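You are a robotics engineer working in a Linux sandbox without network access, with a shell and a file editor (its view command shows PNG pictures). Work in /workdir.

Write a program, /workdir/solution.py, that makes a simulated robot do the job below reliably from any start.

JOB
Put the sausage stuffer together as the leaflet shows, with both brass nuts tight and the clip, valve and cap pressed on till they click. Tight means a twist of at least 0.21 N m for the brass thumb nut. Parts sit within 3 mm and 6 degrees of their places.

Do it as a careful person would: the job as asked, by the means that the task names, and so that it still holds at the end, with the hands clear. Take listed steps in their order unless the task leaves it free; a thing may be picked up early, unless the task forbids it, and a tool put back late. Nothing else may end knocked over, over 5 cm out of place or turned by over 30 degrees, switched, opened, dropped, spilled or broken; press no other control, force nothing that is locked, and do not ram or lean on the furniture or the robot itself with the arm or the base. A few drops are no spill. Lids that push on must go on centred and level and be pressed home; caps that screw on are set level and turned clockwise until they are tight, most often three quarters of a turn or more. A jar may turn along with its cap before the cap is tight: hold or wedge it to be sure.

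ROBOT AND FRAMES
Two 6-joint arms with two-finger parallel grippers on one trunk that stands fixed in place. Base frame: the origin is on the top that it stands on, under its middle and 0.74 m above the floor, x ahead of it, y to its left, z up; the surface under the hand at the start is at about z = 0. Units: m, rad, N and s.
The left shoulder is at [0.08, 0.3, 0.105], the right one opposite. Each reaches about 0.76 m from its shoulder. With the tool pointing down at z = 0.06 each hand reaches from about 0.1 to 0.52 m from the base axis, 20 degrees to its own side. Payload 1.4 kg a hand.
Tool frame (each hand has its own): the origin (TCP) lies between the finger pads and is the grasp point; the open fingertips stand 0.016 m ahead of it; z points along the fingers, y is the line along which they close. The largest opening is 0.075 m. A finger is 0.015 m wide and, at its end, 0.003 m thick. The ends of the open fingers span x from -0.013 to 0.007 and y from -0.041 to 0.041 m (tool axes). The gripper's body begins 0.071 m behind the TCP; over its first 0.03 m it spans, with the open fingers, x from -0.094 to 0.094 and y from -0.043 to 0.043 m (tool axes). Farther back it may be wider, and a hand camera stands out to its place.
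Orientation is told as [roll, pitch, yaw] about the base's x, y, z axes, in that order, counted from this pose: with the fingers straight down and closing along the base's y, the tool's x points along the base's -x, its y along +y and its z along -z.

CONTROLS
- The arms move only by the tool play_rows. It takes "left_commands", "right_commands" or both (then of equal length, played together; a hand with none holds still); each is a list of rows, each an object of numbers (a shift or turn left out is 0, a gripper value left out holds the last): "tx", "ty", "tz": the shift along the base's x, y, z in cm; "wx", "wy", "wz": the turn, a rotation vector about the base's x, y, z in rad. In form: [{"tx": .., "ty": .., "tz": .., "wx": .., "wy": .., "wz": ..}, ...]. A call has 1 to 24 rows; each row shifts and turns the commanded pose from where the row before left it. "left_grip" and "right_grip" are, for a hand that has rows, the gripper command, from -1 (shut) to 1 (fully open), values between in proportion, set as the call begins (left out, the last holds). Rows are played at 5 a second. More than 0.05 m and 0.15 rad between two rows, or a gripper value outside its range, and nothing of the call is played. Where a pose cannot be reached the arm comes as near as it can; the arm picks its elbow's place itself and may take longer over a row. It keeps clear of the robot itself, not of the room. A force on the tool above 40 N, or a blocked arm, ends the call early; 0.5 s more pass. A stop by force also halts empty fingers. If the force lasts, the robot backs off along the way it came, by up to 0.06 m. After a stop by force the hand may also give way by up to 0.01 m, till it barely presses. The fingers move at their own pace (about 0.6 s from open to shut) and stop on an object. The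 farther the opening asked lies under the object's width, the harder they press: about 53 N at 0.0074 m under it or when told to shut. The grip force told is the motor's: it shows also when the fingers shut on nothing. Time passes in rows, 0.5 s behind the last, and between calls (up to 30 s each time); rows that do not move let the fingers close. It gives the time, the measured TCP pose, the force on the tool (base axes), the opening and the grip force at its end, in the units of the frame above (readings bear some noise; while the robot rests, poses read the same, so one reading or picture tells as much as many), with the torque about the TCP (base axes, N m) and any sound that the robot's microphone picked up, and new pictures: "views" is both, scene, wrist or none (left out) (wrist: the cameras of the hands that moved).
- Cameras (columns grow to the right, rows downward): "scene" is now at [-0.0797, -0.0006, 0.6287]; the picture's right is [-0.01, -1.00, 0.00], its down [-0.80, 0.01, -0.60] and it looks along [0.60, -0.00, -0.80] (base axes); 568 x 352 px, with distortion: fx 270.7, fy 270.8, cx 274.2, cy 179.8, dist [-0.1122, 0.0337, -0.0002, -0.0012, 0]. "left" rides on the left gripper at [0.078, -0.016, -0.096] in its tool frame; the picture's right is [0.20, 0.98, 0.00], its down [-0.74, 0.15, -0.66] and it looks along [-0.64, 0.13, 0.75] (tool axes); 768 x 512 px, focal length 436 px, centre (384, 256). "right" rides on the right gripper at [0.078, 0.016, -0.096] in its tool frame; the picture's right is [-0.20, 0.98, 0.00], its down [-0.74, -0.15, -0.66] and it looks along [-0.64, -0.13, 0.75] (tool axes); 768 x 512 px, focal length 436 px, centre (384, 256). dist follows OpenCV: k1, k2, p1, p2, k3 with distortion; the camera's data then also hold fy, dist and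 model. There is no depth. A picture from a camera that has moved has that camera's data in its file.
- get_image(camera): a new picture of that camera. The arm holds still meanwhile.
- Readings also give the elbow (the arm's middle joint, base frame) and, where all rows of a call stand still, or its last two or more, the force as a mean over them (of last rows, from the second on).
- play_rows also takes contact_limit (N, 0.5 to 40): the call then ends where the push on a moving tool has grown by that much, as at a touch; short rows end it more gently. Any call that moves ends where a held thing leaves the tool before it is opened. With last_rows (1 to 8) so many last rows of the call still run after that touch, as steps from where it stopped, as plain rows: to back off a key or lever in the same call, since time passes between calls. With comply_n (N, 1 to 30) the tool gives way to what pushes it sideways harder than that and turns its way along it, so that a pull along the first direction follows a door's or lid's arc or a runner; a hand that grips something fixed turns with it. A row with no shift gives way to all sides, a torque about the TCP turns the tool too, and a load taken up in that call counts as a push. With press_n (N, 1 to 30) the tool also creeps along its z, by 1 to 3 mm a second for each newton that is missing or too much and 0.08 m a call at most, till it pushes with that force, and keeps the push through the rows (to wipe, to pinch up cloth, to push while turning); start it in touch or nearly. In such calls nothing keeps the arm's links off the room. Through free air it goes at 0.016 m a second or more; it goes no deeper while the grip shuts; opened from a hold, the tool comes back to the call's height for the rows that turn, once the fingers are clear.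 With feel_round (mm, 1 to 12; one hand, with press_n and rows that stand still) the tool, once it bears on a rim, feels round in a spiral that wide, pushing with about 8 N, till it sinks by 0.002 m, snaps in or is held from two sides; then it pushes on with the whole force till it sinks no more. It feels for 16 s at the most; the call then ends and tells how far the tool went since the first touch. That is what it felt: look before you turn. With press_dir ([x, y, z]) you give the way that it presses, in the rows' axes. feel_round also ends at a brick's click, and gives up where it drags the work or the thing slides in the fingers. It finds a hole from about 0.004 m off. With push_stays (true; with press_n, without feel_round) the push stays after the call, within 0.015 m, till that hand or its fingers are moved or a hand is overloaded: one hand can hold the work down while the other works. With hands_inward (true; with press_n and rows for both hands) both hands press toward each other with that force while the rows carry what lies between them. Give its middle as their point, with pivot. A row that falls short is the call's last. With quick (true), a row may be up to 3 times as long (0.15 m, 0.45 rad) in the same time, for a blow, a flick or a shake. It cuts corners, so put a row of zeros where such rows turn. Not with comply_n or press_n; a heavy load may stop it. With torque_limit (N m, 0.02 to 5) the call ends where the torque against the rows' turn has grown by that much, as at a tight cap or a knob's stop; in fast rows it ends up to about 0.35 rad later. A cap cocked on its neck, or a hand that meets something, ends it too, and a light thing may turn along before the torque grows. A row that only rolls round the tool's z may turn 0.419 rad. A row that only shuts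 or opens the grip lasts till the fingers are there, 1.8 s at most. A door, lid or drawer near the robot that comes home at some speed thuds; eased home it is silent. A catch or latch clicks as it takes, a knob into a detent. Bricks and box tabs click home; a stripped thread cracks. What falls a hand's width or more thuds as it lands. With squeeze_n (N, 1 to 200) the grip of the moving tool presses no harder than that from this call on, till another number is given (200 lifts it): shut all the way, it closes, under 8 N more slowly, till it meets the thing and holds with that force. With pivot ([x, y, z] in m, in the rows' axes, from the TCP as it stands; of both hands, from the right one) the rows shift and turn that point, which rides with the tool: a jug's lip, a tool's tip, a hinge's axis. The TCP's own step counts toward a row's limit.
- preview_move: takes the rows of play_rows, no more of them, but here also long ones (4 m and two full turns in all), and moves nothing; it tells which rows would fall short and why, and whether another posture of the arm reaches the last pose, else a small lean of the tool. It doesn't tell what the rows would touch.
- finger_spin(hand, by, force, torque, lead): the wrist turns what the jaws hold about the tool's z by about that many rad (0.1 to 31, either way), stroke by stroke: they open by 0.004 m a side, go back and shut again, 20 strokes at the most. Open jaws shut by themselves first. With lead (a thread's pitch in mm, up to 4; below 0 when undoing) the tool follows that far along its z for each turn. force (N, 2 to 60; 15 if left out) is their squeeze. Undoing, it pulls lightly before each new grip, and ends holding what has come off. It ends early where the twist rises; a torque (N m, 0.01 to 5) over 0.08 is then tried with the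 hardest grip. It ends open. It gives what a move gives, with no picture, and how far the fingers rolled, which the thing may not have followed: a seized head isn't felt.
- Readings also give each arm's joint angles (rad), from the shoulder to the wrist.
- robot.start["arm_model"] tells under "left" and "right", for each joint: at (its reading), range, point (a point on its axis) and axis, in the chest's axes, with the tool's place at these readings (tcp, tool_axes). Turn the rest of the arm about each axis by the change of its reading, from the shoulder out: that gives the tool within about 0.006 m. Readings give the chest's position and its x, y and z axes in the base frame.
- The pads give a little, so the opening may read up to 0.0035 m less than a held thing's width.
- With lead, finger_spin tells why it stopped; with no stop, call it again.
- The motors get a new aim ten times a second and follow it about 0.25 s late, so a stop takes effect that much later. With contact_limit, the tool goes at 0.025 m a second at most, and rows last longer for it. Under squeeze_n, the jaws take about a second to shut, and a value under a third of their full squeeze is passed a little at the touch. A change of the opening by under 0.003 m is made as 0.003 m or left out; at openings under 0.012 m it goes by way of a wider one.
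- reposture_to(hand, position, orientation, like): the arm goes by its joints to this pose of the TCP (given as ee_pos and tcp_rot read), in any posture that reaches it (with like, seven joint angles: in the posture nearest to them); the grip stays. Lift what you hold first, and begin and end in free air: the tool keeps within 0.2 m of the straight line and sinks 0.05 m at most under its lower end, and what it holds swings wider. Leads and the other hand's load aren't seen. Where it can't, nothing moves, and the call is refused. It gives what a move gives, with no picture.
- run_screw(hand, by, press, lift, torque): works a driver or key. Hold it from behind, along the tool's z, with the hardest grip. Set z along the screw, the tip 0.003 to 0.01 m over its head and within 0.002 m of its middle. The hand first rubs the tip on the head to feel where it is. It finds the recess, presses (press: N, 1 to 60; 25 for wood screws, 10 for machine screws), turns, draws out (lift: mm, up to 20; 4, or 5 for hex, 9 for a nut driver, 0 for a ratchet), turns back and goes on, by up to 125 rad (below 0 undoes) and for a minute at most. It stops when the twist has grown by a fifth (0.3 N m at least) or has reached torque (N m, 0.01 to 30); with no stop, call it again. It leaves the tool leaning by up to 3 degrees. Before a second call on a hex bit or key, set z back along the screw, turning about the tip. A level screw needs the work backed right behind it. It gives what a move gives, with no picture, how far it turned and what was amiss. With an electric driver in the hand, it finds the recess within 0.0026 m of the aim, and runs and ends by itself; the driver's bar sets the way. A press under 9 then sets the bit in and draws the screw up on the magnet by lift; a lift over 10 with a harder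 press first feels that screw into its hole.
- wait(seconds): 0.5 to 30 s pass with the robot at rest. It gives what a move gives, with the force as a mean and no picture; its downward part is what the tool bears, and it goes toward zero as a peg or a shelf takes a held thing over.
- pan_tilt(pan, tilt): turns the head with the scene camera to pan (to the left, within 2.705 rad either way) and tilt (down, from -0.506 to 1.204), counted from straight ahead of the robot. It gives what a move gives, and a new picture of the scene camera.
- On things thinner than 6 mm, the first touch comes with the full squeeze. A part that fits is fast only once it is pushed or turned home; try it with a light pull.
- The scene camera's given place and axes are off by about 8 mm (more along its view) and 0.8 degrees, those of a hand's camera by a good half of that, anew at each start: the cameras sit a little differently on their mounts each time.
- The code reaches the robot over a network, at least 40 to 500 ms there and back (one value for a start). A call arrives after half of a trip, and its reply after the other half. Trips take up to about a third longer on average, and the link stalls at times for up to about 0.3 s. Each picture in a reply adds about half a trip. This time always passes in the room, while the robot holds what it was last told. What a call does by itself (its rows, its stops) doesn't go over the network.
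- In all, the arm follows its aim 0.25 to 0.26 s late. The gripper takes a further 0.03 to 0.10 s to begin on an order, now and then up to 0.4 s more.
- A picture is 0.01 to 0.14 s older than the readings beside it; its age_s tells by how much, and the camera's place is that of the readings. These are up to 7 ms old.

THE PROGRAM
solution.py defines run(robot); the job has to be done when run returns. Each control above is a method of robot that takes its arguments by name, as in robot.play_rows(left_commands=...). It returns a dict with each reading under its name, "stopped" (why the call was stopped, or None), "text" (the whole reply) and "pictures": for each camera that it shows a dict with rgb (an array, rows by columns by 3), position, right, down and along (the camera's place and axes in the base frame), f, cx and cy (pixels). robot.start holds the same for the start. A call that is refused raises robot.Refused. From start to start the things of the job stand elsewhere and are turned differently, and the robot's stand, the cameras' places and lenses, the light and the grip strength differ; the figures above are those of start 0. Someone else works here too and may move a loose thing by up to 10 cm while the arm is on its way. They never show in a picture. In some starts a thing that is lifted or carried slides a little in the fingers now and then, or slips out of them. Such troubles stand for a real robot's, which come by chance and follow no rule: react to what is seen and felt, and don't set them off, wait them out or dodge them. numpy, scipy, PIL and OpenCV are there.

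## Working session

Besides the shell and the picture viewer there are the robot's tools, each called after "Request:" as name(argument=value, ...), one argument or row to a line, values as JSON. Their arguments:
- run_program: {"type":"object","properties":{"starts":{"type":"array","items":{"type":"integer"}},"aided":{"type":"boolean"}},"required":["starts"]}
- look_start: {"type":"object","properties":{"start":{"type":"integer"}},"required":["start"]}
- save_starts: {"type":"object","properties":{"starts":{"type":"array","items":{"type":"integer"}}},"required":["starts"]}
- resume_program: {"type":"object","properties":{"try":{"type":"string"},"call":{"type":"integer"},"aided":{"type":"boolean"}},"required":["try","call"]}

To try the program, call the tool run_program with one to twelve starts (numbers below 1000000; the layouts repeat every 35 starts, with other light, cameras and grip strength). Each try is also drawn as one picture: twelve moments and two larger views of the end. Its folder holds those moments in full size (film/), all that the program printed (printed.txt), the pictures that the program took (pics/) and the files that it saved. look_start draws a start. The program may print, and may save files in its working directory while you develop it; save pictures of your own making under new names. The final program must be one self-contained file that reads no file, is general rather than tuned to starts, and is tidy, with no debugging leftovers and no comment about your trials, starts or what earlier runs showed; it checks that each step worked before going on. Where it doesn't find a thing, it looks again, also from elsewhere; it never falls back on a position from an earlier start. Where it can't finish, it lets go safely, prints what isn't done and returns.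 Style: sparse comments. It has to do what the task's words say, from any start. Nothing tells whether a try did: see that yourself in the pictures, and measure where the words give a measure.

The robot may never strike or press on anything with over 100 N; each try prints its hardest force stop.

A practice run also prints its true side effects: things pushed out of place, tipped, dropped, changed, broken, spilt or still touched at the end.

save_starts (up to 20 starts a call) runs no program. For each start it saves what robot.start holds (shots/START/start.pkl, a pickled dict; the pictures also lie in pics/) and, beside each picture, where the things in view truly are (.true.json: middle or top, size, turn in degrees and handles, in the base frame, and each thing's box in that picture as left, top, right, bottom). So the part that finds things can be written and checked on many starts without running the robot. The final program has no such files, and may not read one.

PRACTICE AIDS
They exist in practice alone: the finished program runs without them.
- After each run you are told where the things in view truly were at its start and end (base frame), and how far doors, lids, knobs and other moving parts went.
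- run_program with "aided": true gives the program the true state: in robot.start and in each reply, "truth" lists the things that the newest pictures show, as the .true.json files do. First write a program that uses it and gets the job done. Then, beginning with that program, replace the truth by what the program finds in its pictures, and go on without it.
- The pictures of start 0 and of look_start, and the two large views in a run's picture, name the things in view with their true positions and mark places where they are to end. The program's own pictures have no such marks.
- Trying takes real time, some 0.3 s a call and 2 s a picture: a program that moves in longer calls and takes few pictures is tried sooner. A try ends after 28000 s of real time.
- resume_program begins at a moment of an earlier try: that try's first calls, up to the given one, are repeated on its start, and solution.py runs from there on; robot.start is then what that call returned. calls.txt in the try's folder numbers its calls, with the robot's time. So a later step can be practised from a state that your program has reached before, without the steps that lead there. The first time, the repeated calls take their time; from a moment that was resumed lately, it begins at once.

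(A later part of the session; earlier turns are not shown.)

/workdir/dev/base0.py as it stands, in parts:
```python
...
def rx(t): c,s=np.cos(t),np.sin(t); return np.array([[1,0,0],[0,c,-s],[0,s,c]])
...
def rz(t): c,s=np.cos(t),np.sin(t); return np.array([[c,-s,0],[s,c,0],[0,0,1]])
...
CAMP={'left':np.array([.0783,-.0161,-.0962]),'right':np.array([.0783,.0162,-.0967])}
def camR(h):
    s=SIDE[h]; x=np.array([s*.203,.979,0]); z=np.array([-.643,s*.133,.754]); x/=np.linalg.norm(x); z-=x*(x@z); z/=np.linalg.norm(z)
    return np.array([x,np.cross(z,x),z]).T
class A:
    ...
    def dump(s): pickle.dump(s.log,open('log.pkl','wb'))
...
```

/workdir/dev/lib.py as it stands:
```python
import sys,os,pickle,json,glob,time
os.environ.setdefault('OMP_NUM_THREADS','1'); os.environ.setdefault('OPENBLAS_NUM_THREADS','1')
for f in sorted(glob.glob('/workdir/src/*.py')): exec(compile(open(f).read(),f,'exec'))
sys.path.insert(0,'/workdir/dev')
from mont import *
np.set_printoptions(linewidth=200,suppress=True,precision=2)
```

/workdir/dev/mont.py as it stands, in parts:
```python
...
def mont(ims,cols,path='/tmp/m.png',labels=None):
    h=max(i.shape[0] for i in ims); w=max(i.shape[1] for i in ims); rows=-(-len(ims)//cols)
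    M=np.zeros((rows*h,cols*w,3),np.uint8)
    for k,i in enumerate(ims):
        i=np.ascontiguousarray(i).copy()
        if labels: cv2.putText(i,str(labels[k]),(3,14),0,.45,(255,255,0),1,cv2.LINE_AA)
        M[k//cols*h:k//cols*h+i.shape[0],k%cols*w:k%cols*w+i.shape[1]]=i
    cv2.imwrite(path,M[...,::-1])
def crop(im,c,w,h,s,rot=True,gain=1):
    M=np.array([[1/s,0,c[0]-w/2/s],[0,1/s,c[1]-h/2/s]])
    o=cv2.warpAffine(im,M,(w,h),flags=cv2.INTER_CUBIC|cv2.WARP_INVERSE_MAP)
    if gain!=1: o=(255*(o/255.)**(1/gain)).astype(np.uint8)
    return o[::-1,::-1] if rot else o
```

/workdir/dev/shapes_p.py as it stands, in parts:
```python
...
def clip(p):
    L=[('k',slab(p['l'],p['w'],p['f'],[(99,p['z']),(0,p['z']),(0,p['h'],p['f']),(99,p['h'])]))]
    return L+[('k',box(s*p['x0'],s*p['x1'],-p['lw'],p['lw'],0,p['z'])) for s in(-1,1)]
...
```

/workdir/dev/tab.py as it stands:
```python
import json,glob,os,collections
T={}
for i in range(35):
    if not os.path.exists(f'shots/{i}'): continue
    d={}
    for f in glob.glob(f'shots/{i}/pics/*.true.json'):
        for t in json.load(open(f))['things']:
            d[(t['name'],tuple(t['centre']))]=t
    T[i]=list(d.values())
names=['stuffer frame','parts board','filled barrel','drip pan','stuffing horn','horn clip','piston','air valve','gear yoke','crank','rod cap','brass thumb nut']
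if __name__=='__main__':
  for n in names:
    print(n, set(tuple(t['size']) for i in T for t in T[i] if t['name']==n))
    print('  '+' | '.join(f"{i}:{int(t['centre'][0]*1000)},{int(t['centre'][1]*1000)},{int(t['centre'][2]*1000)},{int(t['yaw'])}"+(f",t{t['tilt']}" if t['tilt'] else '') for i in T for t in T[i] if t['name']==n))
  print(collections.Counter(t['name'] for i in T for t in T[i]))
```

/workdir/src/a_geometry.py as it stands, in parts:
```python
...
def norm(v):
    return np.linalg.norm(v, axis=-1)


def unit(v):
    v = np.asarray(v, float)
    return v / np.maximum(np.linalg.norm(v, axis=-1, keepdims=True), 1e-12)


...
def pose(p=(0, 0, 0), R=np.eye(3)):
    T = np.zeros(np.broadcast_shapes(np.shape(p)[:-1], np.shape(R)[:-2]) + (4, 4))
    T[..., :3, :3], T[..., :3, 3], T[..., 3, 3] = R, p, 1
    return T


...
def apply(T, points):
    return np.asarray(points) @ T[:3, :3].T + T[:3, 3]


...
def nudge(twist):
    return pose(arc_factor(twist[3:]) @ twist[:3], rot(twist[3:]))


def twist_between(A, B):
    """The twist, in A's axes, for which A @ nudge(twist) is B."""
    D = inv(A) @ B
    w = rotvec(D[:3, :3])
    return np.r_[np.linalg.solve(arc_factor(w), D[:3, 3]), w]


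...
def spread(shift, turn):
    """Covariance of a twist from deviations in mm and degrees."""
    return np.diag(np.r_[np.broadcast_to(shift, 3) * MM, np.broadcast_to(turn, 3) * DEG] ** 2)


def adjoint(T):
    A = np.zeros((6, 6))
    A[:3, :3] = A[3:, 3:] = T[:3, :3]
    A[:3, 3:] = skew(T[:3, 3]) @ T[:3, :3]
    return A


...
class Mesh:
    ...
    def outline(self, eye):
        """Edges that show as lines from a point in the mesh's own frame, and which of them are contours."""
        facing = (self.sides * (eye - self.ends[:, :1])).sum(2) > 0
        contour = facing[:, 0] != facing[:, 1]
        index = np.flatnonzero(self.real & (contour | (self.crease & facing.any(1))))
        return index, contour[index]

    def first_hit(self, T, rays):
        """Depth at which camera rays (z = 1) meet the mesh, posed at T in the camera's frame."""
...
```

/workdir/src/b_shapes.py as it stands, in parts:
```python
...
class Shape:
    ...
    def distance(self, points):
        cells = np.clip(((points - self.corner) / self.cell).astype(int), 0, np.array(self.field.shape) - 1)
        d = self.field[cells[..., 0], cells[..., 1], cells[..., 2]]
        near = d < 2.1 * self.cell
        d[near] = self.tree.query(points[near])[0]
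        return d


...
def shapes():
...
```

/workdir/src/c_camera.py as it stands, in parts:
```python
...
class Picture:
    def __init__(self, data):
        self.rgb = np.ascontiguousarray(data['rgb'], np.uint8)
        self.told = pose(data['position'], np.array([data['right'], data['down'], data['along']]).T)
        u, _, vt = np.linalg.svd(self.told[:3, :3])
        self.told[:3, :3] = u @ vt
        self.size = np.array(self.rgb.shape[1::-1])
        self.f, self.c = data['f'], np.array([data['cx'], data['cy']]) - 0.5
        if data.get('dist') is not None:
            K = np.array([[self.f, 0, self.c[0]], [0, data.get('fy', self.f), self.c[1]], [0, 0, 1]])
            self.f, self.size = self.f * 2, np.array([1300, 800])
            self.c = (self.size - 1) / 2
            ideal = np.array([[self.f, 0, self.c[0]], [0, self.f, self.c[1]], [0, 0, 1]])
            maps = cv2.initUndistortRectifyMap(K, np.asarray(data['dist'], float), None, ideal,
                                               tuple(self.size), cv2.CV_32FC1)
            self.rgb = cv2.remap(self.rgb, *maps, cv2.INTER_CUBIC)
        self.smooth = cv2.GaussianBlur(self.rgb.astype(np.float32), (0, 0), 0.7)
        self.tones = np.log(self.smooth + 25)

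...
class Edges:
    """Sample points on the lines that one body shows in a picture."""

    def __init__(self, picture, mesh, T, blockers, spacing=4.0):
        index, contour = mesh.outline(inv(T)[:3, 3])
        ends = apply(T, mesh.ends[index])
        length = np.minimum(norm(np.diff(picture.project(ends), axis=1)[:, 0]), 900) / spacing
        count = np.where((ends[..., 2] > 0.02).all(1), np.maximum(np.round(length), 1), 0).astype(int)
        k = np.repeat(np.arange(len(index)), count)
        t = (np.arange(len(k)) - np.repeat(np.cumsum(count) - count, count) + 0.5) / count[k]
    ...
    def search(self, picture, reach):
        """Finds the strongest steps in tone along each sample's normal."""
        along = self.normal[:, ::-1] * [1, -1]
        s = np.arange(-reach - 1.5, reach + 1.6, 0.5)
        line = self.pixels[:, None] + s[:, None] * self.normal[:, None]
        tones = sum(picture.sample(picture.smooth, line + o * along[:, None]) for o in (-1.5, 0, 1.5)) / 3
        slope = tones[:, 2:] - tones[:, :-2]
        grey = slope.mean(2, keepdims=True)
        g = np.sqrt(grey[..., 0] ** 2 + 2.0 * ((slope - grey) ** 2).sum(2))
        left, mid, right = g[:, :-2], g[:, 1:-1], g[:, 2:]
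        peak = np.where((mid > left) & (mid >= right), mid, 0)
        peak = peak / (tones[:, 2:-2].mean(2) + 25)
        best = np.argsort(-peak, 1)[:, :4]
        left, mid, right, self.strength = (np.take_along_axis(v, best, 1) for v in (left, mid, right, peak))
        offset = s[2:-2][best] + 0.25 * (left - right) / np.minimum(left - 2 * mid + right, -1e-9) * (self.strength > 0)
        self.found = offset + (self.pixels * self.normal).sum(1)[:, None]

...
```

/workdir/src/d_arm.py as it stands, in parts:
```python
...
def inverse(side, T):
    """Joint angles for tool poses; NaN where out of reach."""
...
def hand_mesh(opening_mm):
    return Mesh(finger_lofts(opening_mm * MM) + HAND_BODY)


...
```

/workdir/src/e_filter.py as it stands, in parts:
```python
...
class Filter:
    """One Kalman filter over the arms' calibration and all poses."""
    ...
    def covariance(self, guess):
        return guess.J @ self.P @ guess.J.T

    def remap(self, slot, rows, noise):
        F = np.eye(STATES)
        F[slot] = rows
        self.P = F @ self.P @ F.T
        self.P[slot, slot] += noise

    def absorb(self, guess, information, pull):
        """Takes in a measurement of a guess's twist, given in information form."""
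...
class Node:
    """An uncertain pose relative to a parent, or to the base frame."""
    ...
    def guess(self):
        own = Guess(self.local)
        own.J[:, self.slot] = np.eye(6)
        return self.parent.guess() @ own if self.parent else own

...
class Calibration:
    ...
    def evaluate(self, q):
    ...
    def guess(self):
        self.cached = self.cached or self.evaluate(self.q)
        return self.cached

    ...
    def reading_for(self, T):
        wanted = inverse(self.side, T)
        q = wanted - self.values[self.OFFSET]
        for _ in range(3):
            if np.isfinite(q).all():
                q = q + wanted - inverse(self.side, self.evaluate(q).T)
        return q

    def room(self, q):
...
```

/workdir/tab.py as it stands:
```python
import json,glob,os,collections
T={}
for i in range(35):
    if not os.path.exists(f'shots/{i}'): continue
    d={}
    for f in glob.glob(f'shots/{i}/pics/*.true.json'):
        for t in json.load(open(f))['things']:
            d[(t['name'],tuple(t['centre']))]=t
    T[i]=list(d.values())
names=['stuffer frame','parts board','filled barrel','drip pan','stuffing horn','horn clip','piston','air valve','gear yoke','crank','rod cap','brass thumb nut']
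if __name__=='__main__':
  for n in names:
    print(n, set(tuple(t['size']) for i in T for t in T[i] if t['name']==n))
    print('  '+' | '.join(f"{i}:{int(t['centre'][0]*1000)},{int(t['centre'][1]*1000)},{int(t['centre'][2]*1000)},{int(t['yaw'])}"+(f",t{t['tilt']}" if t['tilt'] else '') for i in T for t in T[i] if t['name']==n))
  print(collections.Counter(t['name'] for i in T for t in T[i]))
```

```bash
cd /workdir; python3 - <<'E'
s=open('src/d_arm.py').read()
s=open('src/e_filter.py').read()
s=s.replace('''        wanted = inverse(self.side, T)
        q = wanted - self.values[self.OFFSET]
        for _ in range(3):
            if np.isfinite(q).all():
                q = q + wanted - inverse(self.side, self.evaluate(q).T)
        return q
''','''        wanted, q = inverse(self.side, T), self.q
        for _ in range(4):
            if np.isfinite(q).all():
                q = q + wanted - inverse(self.side, self.evaluate(q).T)
        return q
''')
open('src/e_filter.py','w').write(s)
E
rm src/c_camera.py; cat > src/f_vision.py <<'E'


# ---------------------------------------------------------------- pictures

# Each material's mean and deviation in (red - green, green - blue, brightness), as logarithms relative to the table
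PALETTE = {RED: ((0.7, -0.2, -0.4), (0.15, 0.1, 0.4)), STEEL: ((-0.15, -0.1, 0.2), (0.08, 0.08, 0.4)),
           MEAT: ((0.25, -0.15, -0.1), (0.12, 0.06, 0.3)), WHITE: ((-0.2, -0.12, 0.5), (0.05, 0.06, 0.25)),
           BLUE: ((-0.6, -0.5, -0.2), (0.15, 0.15, 0.4)), BRASS: ((0.05, 0.7, -0.2), (0.08, 0.25, 0.4)),
           BLACK: ((-0.2, -0.15, -0.7), (0.06, 0.08, 0.3)), WOOD: ((0, 0.15, 0.35), (0.04, 0.06, 0.15)),
           PAPER: ((-0.2, -0.12, 0.4), (0.05, 0.06, 0.25)), TABLE: ((0, 0, -0.1), (0.04, 0.05, 0.25))}
TABLE_TONE = np.log([150, 112, 84])
BINS, PAD = 8, 70


def tint(tones):
    red, green, blue = np.moveaxis(tones, -1, 0)
    return np.stack([red - green, green - blue, (red + green + blue) / 3], -1)


class Picture:
    def __init__(self, data, table_tone=None):
        self.rgb = np.ascontiguousarray(data['rgb'], np.uint8)
        u, _, vt = np.linalg.svd(np.array([data['right'], data['down'], data['along']]).T)
        self.told = pose(data['position'], u @ vt)
        self.size = np.array(self.rgb.shape[1::-1])
        self.f, self.c = data['f'], np.array([data['cx'], data['cy']]) - 0.5
        self.valid = np.ones(self.rgb.shape[:2], np.uint8)
        if data.get('dist') is not None:
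            K = np.array([[self.f, 0, self.c[0]], [0, data.get('fy', self.f), self.c[1]], [0, 0, 1]])
            self.f, self.size = self.f * 2, np.array([1300, 800])
            self.c = (self.size - 1) / 2
            ideal = np.array([[self.f, 0, self.c[0]], [0, self.f, self.c[1]], [0, 0, 1]])
            maps = cv2.initUndistortRectifyMap(K, np.asarray(data['dist'], float), None, ideal,
                                               tuple(self.size), cv2.CV_32FC1)
            self.rgb = cv2.remap(self.rgb, *maps, cv2.INTER_CUBIC, borderMode=cv2.BORDER_REPLICATE)
            self.valid = cv2.remap(self.valid, *maps, cv2.INTER_NEAREST)
        self.valid[:4] = self.valid[-4:] = self.valid[:, :4] = self.valid[:, -4:] = 0
        self.smooth = cv2.GaussianBlur(self.rgb.astype(np.float32), (0, 0), 0.7)
        self.tones = np.log(self.smooth + 10)
        self.table_tone = self.find_table_tone() if table_tone is None else table_tone

    def find_table_tone(self):
        ground = np.stack(np.meshgrid(np.linspace(0.05, 0.58, 120), np.linspace(-0.45, 0.45, 200), 0), -1)
        pixels = self.project(apply(inv(self.told), ground.reshape(-1, 3)))
        tones, tone = self.at(self.tones, pixels[self.contains(pixels)]), TABLE_TONE
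        for width in (0.15, 0.1, 0.07, 0.05, 0.05, 0.05):
            weight = np.exp(-((tint(tones - tone) / (width, width, 6 * width)) ** 2).sum(1) / 2) + 1e-9
            tone = weight @ tones / weight.sum() if len(tones) else tone
        return tone

    def project(self, points):
        return points[..., :2] / np.maximum(points[..., 2:], 1e-3) * self.f + self.c

    def rays(self, pixels):
        pixels = np.asarray(pixels, float)
        return np.concatenate([(pixels - self.c) / self.f, np.ones_like(pixels[..., :1])], -1)

    def at(self, image, pixels):
        index = np.clip(np.round(pixels), 0, self.size - 1).astype(int)
        return image[index[..., 1], index[..., 0]]

    def contains(self, pixels):
        return self.at(self.valid, pixels) > 0

    def pixel_motion(self, T, points):
        """Pixels that points of a body move by, for each component of the body's twist."""
        p = apply(T, points)
        z = np.maximum(p[:, 2], 0.02)[:, None, None]
        g = self.f / z * (T[:2, :3] - p[:, :2, None] / z * T[2, :3])
        return np.concatenate([g, np.cross(points[:, None], g)], -1)

    @functools.cached_property
    def materials(self):
        """For each material, how well each pixel's colour speaks for it; at half size."""
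        colour = tint(cv2.resize(self.tones, tuple(self.size // 2), interpolation=cv2.INTER_AREA) - self.table_tone)
        odds = np.array([(1 + (((colour - mean) / width) ** 2).sum(-1) / 6) ** -4.5 / np.prod(width)
                         for mean, width in (PALETTE[k] for k in range(HOLE))], np.float32)
        odds[TABLE] *= 4
        pale = odds[[STEEL, WHITE, PAPER]].max(0)
        rivals = odds.sum(0) - odds[[STEEL, WHITE, PAPER]].sum(0) + pale + 1
        odds[STEEL] = pale
        odds[[WHITE, PAPER]] *= 2
        return np.minimum(odds / rivals, 1)

    @functools.cached_property
    def cues(self):
        """Half-size, padded maps of steps in tone by their direction, then those of the materials."""
        gx, gy = (cv2.Sobel(self.tones, -1, *order) / 8 for order in ((1, 0), (0, 1)))
        xx, xy, yy = ((a * b).sum(2) for a, b in ((gx, gx), (gx, gy), (gy, gy)))
        maps = []
        for angle in np.arange(BINS) * 2 * np.pi / BINS:
            g = np.maximum(1.5 * ((xx - yy) * np.float32(np.cos(angle)) + 2 * xy * np.float32(np.sin(angle)))
                           - 0.5 * (xx + yy), 0)
            g = cv2.dilate(g / (g + 0.002), np.ones((3, 3)))
            maps.append(cv2.GaussianBlur(cv2.resize(g, tuple(self.size // 2), interpolation=cv2.INTER_AREA), (0, 0), 0.8))
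        return np.pad(np.r_[maps, self.materials], ((0, 0), (PAD, PAD), (PAD, PAD)), constant_values=0.3)


def hidden(points, blockers, slack=1.5 * MM):
    """Which points in a camera's frame lie behind one of the (mesh, pose) blockers."""
    behind = np.zeros(len(points), bool)
    for mesh, T in blockers:
        behind |= mesh.first_hit(T, points / points[:, 2:]) < points[:, 2] - slack
    return behind


class Edges:
    """Sample points on the lines that one body shows in a picture."""

    def __init__(self, picture, mesh, T, blockers):
        spacing = np.clip(picture.f * mesh.radius / max(norm(apply(T, mesh.centre)), 0.05) / 20, 2, 7)
        index, _ = mesh.outline(inv(T)[:3, 3])
        ends = apply(T, mesh.ends[index])
        length = np.minimum(norm(np.diff(picture.project(ends), axis=1)[:, 0]), 1200)
        count = np.where((ends[..., 2] > 0.02).all(1), np.maximum(np.round(length / spacing), 1), 0).astype(int)
        k = np.repeat(np.arange(len(index)), count)
        t = (np.arange(len(k)) - np.repeat(np.cumsum(count) - count, count) + 0.5) / count[k]
        p = ends[k, 0] + (ends[k, 1] - ends[k, 0]) * t[:, None]
        keep = picture.contains(picture.project(p))
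        k, p = k[keep], p[keep]
        normal = unit(np.cross(ends[k, 0], ends[k, 1])[:, :2])
        aside = np.c_[normal, np.zeros(len(p))] * p[:, 2:] / picture.f
        behind_itself = hidden(np.r_[p + 0.4 * aside, p - 0.4 * aside], [(mesh, T)]).reshape(2, -1).all(0)
        keep = ~behind_itself & ~hidden(np.r_[p + 2.5 * aside, p - 2.5 * aside], blockers).reshape(2, -1).any(0)
        self.points, self.normal, self.pixels = apply(inv(T), p[keep]), normal[keep], picture.project(p[keep])
        self.length = (length[k] / count[k])[keep]
        self.index = index[k[keep]]

    def search(self, picture, reach):
        """Finds the strongest steps in tone along each sample's normal."""
        along = self.normal[:, ::-1] * [1, -1]
        s = np.arange(-reach - 1.5, reach + 1.6, 0.5)
        across = self.pixels[:, None] + s[:, None] * self.normal[:, None]
        tones = sum(cv2.remap(picture.smooth, (across + o * along[:, None]).astype(np.float32), None, cv2.INTER_LINEAR,
                              borderMode=cv2.BORDER_REPLICATE) for o in (-1.5, 0, 1.5)) / 3
        slope = tones[:, 2:] - tones[:, :-2]
        grey = slope.mean(2, keepdims=True)
        g = np.sqrt(grey[..., 0] ** 2 + 2.0 * ((slope - grey) ** 2).sum(2))
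        left, mid, right = g[:, :-2], g[:, 1:-1], g[:, 2:]
        peak = np.where((mid > left) & (mid >= right), mid, 0) / (tones[:, 2:-2].mean(2) + 25)
        best = np.argsort(-peak, 1)[:, :4]
        left, mid, right, self.strength = (np.take_along_axis(v, best, 1) for v in (left, mid, right, peak))
        offset = s[2:-2][best] + 0.25 * (left - right) / np.minimum(left - 2 * mid + right, -1e-9) * (self.strength > 0)
        self.found = offset + (self.pixels * self.normal).sum(1)[:, None]

    def residuals(self, picture, T, scale):
        """Distance of each sample to its likeliest step, and how far to trust it."""
        r = self.found - (picture.project(apply(T, self.points)) * self.normal).sum(1)[:, None]
        trust = self.strength ** 2 / (self.strength ** 2 + 0.03 ** 2) / (1 + (r / scale) ** 2) ** 2
        best = np.argmax(trust * np.sqrt(self.strength), 1)[:, None]
        return np.take_along_axis(r, best, 1)[:, 0], np.take_along_axis(trust, best, 1)[:, 0]


def showing_patches(picture, shape, T, blockers):
    """Surface points in view, with their material and the pixels that each covers."""
    points, normals, colours = shape.patches
    p = apply(T, points)
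    facing = -(normals @ T[:3, :3].T * unit(p)).sum(1)
    k = np.flatnonzero((facing > 0.15) & (colours != HOLE) & (p[:, 2] > 0.02) & picture.contains(picture.project(p)))
    k = k[~hidden(p[k], [(shape.mesh, T), *blockers])]
    return points[k], colours[k], facing[k] * (picture.f * shape.mesh.radius / 12 / p[k, 2]) ** 2


def even_draw(weights, count):
    return np.searchsorted(np.cumsum(weights), (np.arange(count) + 0.5) / count * weights.sum())


class Template:
    """A body's edges and colours as a list of lookups in a picture's cue maps."""

    def __init__(self, picture, shape, T, blockers, count=120):
        edges = Edges(picture, shape.mesh, T, blockers)
        patches, colours, areas = showing_patches(picture, shape, T, blockers)
        self.usable = edges.length.sum() > 25 and len(patches) > 3
        if self.usable:
            e, c = even_draw(edges.length, count), even_draw(areas * np.where(colours == STEEL, 0.3, 1), count // 2)
            bins = np.round(np.arctan2(edges.normal[e, 1], edges.normal[e, 0]) / np.pi * BINS).astype(int) % BINS
            self.points, self.maps = np.r_[edges.points[e], patches[c]], np.r_[bins, BINS + colours[c]]

    def scores(self, picture, T, reach):
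        """The match at each shift by two pixels, up to reach such steps either way."""
        spots = np.round(picture.project(apply(T, self.points)) / 2 - 0.25).astype(int) + PAD - reach
        spots = np.clip(spots, 0, picture.size // 2 + 2 * PAD - 2 * reach - 1)
        return sum(picture.cues[m, y:y + 2 * reach + 1, x:x + 2 * reach + 1]
                   for m, (x, y) in zip(self.maps, spots)) / len(spots)


class Sighting:
    """A body's pose in a camera's frame, fitted to its edges from a first guess and under a prior."""

    def __init__(self, picture, shape, prior, covariance, blockers, start, reach):
        self.T, self.support, self.colour, self.length, self.merit = start, 0.0, 0.0, 0.0, -1.0
        firmness = inv(covariance + spread(0.02, 0.02))
        for reach in [r for r in (10, 6) if r <= reach] + [3.5, 2.5]:
            edges = Edges(picture, shape.mesh, self.T, blockers)
            if edges.length.sum() < 25:
                return
            edges.search(picture, reach)
            for _ in range(4):
                r, trust = edges.residuals(picture, self.T, 0.4 * reach)
                J = np.einsum('ni,nij->nj', edges.normal, picture.pixel_motion(self.T, edges.points))
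                J[:, 5] *= not shape.round
                weighted = J.T * trust * edges.length / 4
                information, pull = weighted @ J, weighted @ r
                error = twist_between(prior, self.T)
                self.T = self.T @ nudge(np.linalg.solve(information + firmness, pull - firmness @ error))
        self.edges, self.length = edges, edges.length.sum()
        self.support = trust @ edges.length / self.length
        self.surprise = error @ firmness @ error
        damping = inv(np.eye(6) + information @ self.model_error(picture, shape, edges))
        self.information, self.pull = damping @ information, damping @ (pull + information @ error)
        patches, colours, areas = showing_patches(picture, shape, self.T, blockers)
        if len(patches):
            x, y = np.clip(picture.project(apply(self.T, patches)) // 2, 0, picture.size // 2 - 1).astype(int).T
            areas = areas * np.where(colours == STEEL, 0.3, 1)
            self.colour = picture.materials[colours, y, x] @ areas / areas.sum()
        self.merit = self.support + 0.3 * self.colour - 0.004 * self.surprise

    def model_error(self, picture, shape, edges):
        """What no number of edge samples averages out; blur mostly falsifies the distance."""
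        middle = edges.points.mean(0)
        sight = middle - inv(self.T)[:3, 3]
        pixel, size = norm(sight) / picture.f, max(norm(edges.points - middle).mean(), 3 * MM)
        error = np.diag(np.r_[[0.08 * MM + 0.2 * pixel] * 3, [(0.08 * MM + 0.2 * pixel) / size] * 3] ** 2)
        error[:3, :3] += np.outer(sight, sight) * ((0.05 * MM + 0.2 * pixel) / size) ** 2
        lever = adjoint(pose(middle))
        return lever @ error @ lever.T


def sight(picture, shape, prior, covariance, blockers):
    """Searches a picture for a body within the uncertainty of its pose; None if it is out of view."""
    template = Template(picture, shape, prior, blockers)
    if not template.usable:
        return None
    motion = picture.pixel_motion(prior, template.points)
    if shape.round:
        motion[..., 5] = 0

    def blur(C):
        return np.sqrt(np.einsum('nij,jk,nik->n', motion, C, motion).mean())

    starts = [prior]
    if blur(covariance) > 2.5:
        shift = motion.mean(0)
        shift_covariance = shift @ covariance @ shift.T + np.eye(2)
        gain = covariance @ shift.T @ inv(shift_covariance)
        rest = covariance - gain @ shift @ covariance
        reach = int(min(1.7 * np.sqrt(np.linalg.eigvalsh(shift_covariance)[1]) + 2, PAD - 5))
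        shifts = 2.0 * np.stack(np.meshgrid(*[np.arange(-reach, reach + 1)] * 2), -1)
        penalty = 0.004 * np.einsum('yxi,ij,yxj->yx', shifts, inv(shift_covariance), shifts)
        draws = np.random.default_rng(0).multivariate_normal(np.zeros(6), rest, int(min(2 * blur(rest) ** 2, 60)),
                                                             check_valid='ignore')
        found = []
        for draw in [np.zeros(6), *draws]:
            draw[5] *= not shape.round
            scores = template.scores(picture, prior @ nudge(draw), reach) - penalty
            found.append((scores.max(), draw + gain @ shifts.reshape(-1, 2)[scores.argmax()]))
        found.sort(key=lambda item: -item[0])
        starts = [prior @ nudge(twist) for _, twist in found[:3]]
    reach = 10 if blur(covariance) > 12 else 6 if blur(covariance) > 1.2 else 0
    return max((Sighting(picture, shape, prior, covariance, blockers, start, reach) for start in starts),
               key=lambda s: s.merit)
E
cat > dev/truth.py <<'E'
TN={'stuffer frame':'frame','parts board':'board','filled barrel':'barrel','drip pan':'pan','stuffing horn':'horn','horn clip':'clip','piston':'piston','air valve':'valve','gear yoke':'yoke','crank':'crank','rod cap':'cap','brass thumb nut':'nut','toothed rod':'rod','leaflet':'leaflet'}
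def truth_poses(t):
    n=TN[t['name']]; s=shapes()[n]; tilt=t.get('tilt',0); R=rz(t['yaw']*DEG)
    if n=='horn': Rs=[R@rx(7.2*DEG)]
    elif n=='leaflet': return n,[pose(np.array(t['centre'])*[1,1,0],R)@pose((0,-.0965,0))]
    elif tilt>150: Rs=[R@UPSIDE_DOWN]
    elif tilt>60: Rs=[R@rz(a)@ON_SIDE for a in np.arange(12)*np.pi/6]
    else: Rs=[R]
    return n,[pose(t['centre'],R)@pose(-s.mesh.centre) for R in Rs]
def show(pic,items,size=(400,300),gain=1.3,rot180=True,blockers=(),box=None):
    px=np.concatenate([Edges(pic,m,T,[b for b in list(items)+list(blockers) if b[0] is not m]).pixels for m,T in items]+[np.zeros((0,2))])
    if box is None and not len(px): box=(0,0,*pic.size)
    lo,hi=(px.min(0)-15,px.max(0)+15) if box is None else (np.array(box[:2]),np.array(box[2:]))
    c=(lo+hi)/2; w,h=size; s=min(w/(hi-lo)[0],h/(hi-lo)[1],5)
    im=crop(pic.rgb,c,w,h,s,rot=False,gain=gain).copy()
    for u in (px-c)*s+[w/2,h/2]: cv2.circle(im,tuple((u*16).astype(int)),12,(0,255,0),-1,cv2.LINE_AA,4)
    return im[::-1,::-1] if rot180 else im
E
cat >> dev/lib.py <<'E'
exec(open('/workdir/dev/truth.py').read())
E
cat > dev/colours.py <<'E'
exec(open('dev/lib.py').read())
import tab,base0,collections
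D=collections.defaultdict(list); TT=[]; Q=collections.defaultdict(list); ims=[]; lab=[]; GOOD={}
for st in tab.T:
    s=pickle.load(open(f'shots/{st}/start.pkl','rb'))
    items=[truth_poses(t) for t in tab.T[st] if t['name'] in TN]
    for cam in('left','right','scene'):
        pic=Picture(s['pictures'][cam]); TT.append(pic.table_tone)
        F=Filter(); C=Node(F,pic.told,spread(8,.8) if cam=='scene' else spread(7,2.5))
        hand=[] if cam=='scene' else [(hand_mesh(72),inv(pose(base0.CAMP[cam],base0.camR(cam))))]
        seen=[]
        for n,Ws in sorted(items,key=lambda i:-shapes()[i[0]].mesh.radius):
            sh=shapes()[n]; best=None
            for W in Ws:
                g=C.guess().inverse()@W; cov=F.covariance(g)+spread(1,(.5,.5,1) if len(Ws)==1 else 5)
                r=sight(pic,sh,g.T,cov,hand+[(shapes()[m].mesh,inv(C.T)@V[0]) for m,V in items if V is not Ws])
                if r and(best is None or r.merit>best[0].merit): best=(r,g,W)
            if best is None or best[0].length<40: continue
            r,g,W=best; Q[n,cam=='scene'].append((r.support,r.colour))
            if r.support>(.3 if cam=='scene' else .4):
                B=Node(F,W,spread(1,(.5,.5,1) if len(Ws)==1 else 5)); F.absorb(C.guess().inverse()@B.guess(),r.information,r.pull); seen.append((sh.mesh,r.T))
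                if cam!='scene' or n not in ('rod',):
                  p,c,a=showing_patches(pic,sh,r.T,hand+[(shapes()[m].mesh,inv(C.T)@V[0]) for m,V in items if V is not Ws])
                  if len(p):
                    k=even_draw(a,60); t=tint(pic.at(pic.tones,pic.project(apply(r.T,p[k])))-pic.table_tone)
                    for cc,tt in zip(c[k],t): D[cc,n,cam=='scene'].append(tt)
        if st in(1,14,24) and seen: ims.append(show(pic,seen,(560,370),rot180=cam!='scene')); lab.append((st,cam))
pickle.dump(dict(D),open('/tmp/col.pkl','wb'))
TT=np.array(TT); print(np.exp(np.median(TT,0)),tint(TT).std(0),tint(TT).min(0),tint(TT).max(0))
for k in sorted(D):
    v=np.array(D[k]); print(k,len(v),np.median(v,0),np.percentile(v,84,0)/2-np.percentile(v,16,0)/2)
for k in sorted(Q): print(k,len(Q[k]),np.percentile(Q[k],(10,50),0).T.ravel())
mont(ims,3,labels=lab)
E
time python3 dev/colours.py 2>&1 | sed 's/np.int64//'
```

```text
[113.38  86.56  63.86] [0.03 0.03 0.13] [0.14 0.15 3.85] [0.36 0.37 4.84]
((0), 'frame', False) 1484 [ 0.72 -0.1  -0.2 ] [0.08 0.03 0.16]
((0), 'frame', True) 1868 [ 0.72 -0.1  -0.21] [0.13 0.04 0.13]
((0), 'yoke', False) 42 [ 0.56 -0.19 -0.  ] [0.07 0.02 0.12]
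((0), 'yoke', True) 1773 [ 0.67 -0.11 -0.22] [0.15 0.07 0.3 ]
((1), 'barrel', False) 959 [-0.01 -0.04 -0.08] [0.11 0.07 0.22]
((1), 'barrel', True) 1208 [ 0.02 -0.   -0.27] [0.1  0.06 0.17]
((1), 'crank', False) 79 [-0.06 -0.   -0.33] [0.09 0.11 0.5 ]
((1), 'crank', True) 752 [-0.09 -0.08 -0.08] [0.08 0.1  0.48]
((1), 'frame', False) 196 [ 0.13 -0.03 -0.3 ] [0.33 0.08 0.19]
((1), 'frame', True) 172 [ 0.45 -0.05 -0.36] [0.16 0.04 0.09]
((1), 'pan', False) 420 [-0.15 -0.13  0.07] [0.09 0.1  0.45]
((1), 'pan', True) 1680 [-0.13 -0.14  0.23] [0.05 0.06 0.35]
((1), 'rod', False) 540 [-0.05 -0.05  0.05] [0.13 0.16 0.38]
((1), 'yoke', False) 18 [-0.19 -0.2   0.83] [0.09 0.09 0.51]
((1), 'yoke', True) 267 [-0.14 -0.15  0.41] [0.08 0.08 0.47]
((2), 'barrel', False) 541 [ 0.23 -0.13  0.05] [0.14 0.03 0.37]
((2), 'barrel', True) 412 [ 0.24 -0.11 -0.04] [0.09 0.03 0.28]
((3), 'horn', False) 360 [-0.16 -0.15  0.52] [0.11 0.13 0.36]
((3), 'horn', True) 1620 [-0.17 -0.16  0.57] [0.02 0.03 0.28]
((3), 'piston', False) 1332 [-0.18 -0.17  0.68] [0.02 0.03 0.35]
((3), 'piston', True) 1702 [-0.18 -0.17  0.56] [0.02 0.03 0.34]
((4), 'piston', False) 168 [-0.27 -0.38 -0.32] [0.09 0.1  0.38]
((4), 'piston', True) 158 [-0.13 -0.18 -0.31] [0.04 0.05 0.26]
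((4), 'valve', False) 840 [-0.53 -0.63 -0.08] [0.15 0.09 0.3 ]
((4), 'valve', True) 1980 [-0.28 -0.46 -0.19] [0.16 0.15 0.24]
((5), 'nut', False) 1440 [ 0.12  0.84 -0.36] [0.1  0.2  0.44]
((5), 'nut', True) 3900 [ 0.1   0.64 -0.35] [0.09 0.24 0.38]
((6), 'cap', False) 600 [-0.12 -0.14 -0.7 ] [0.09 0.11 0.38]
((6), 'cap', True) 1980 [-0.03 -0.04 -0.74] [0.11 0.13 0.46]
((6), 'clip', False) 720 [-0.14 -0.16 -0.63] [0.07 0.08 0.33]
((6), 'clip', True) 1800 [-0.09 -0.12 -0.65] [0.09 0.1  0.32]
((6), 'crank', False) 161 [-0.07 -0.1  -0.72] [0.07 0.08 0.25]
((6), 'crank', True) 988 [-0.13 -0.16 -0.65] [0.07 0.09 0.39]
((7), 'board', False) 1140 [0.05 0.15 0.23] [0.05 0.08 0.32]
((7), 'board', True) 1380 [ 0.12  0.29 -0.22] [0.03 0.06 0.11]
('barrel', False) 26 [0.5  0.61 0.29 0.47]
('barrel', True) 34 [0.28 0.37 0.29 0.48]
('board', False) 20 [0.49 0.57 0.1  0.73]
('board', True) 23 [0.52 0.57 0.07 0.13]
('cap', False) 16 [0.19 0.67 0.07 0.44]
('cap', True) 33 [0.5  0.6  0.23 0.33]
('clip', False) 12 [0.66 0.73 0.53 0.65]
('clip', True) 30 [0.53 0.67 0.38 0.45]
('crank', False) 5 [0.42 0.63 0.11 0.24]
('crank', True) 32 [0.38 0.57 0.12 0.53]
('frame', False) 29 [0.6  0.87 0.73 0.9 ]
('frame', True) 34 [0.46 0.49 0.8  0.82]
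('horn', False) 6 [0.64 0.75 0.25 0.87]
('horn', True) 32 [0.24 0.53 0.82 0.92]
('nut', False) 43 [0.17 0.56 0.26 0.78]
('nut', True) 67 [0.44 0.55 0.75 0.85]
('pan', False) 7 [0.59 0.65 0.49 0.53]
('pan', True) 32 [0.27 0.51 0.55 0.73]
('piston', False) 25 [0.68 0.79 0.5  0.91]
('piston', True) 33 [0.34 0.44 0.53 0.82]
('rod', False) 17 [0.25 0.43 0.   0.27]
('rod', True) 34 [0.26 0.34 0.35 0.53]
('valve', False) 20 [0.18 0.59 0.   0.8 ]
('valve', True) 33 [0.5  0.58 0.41 0.58]
('yoke', False) 1 [0.78 0.78 0.7  0.7 ]
('yoke', True) 34 [0.63 0.69 0.53 0.78]
real	0m59.000s
user	0m57.868s
sys	0m1.623s
```

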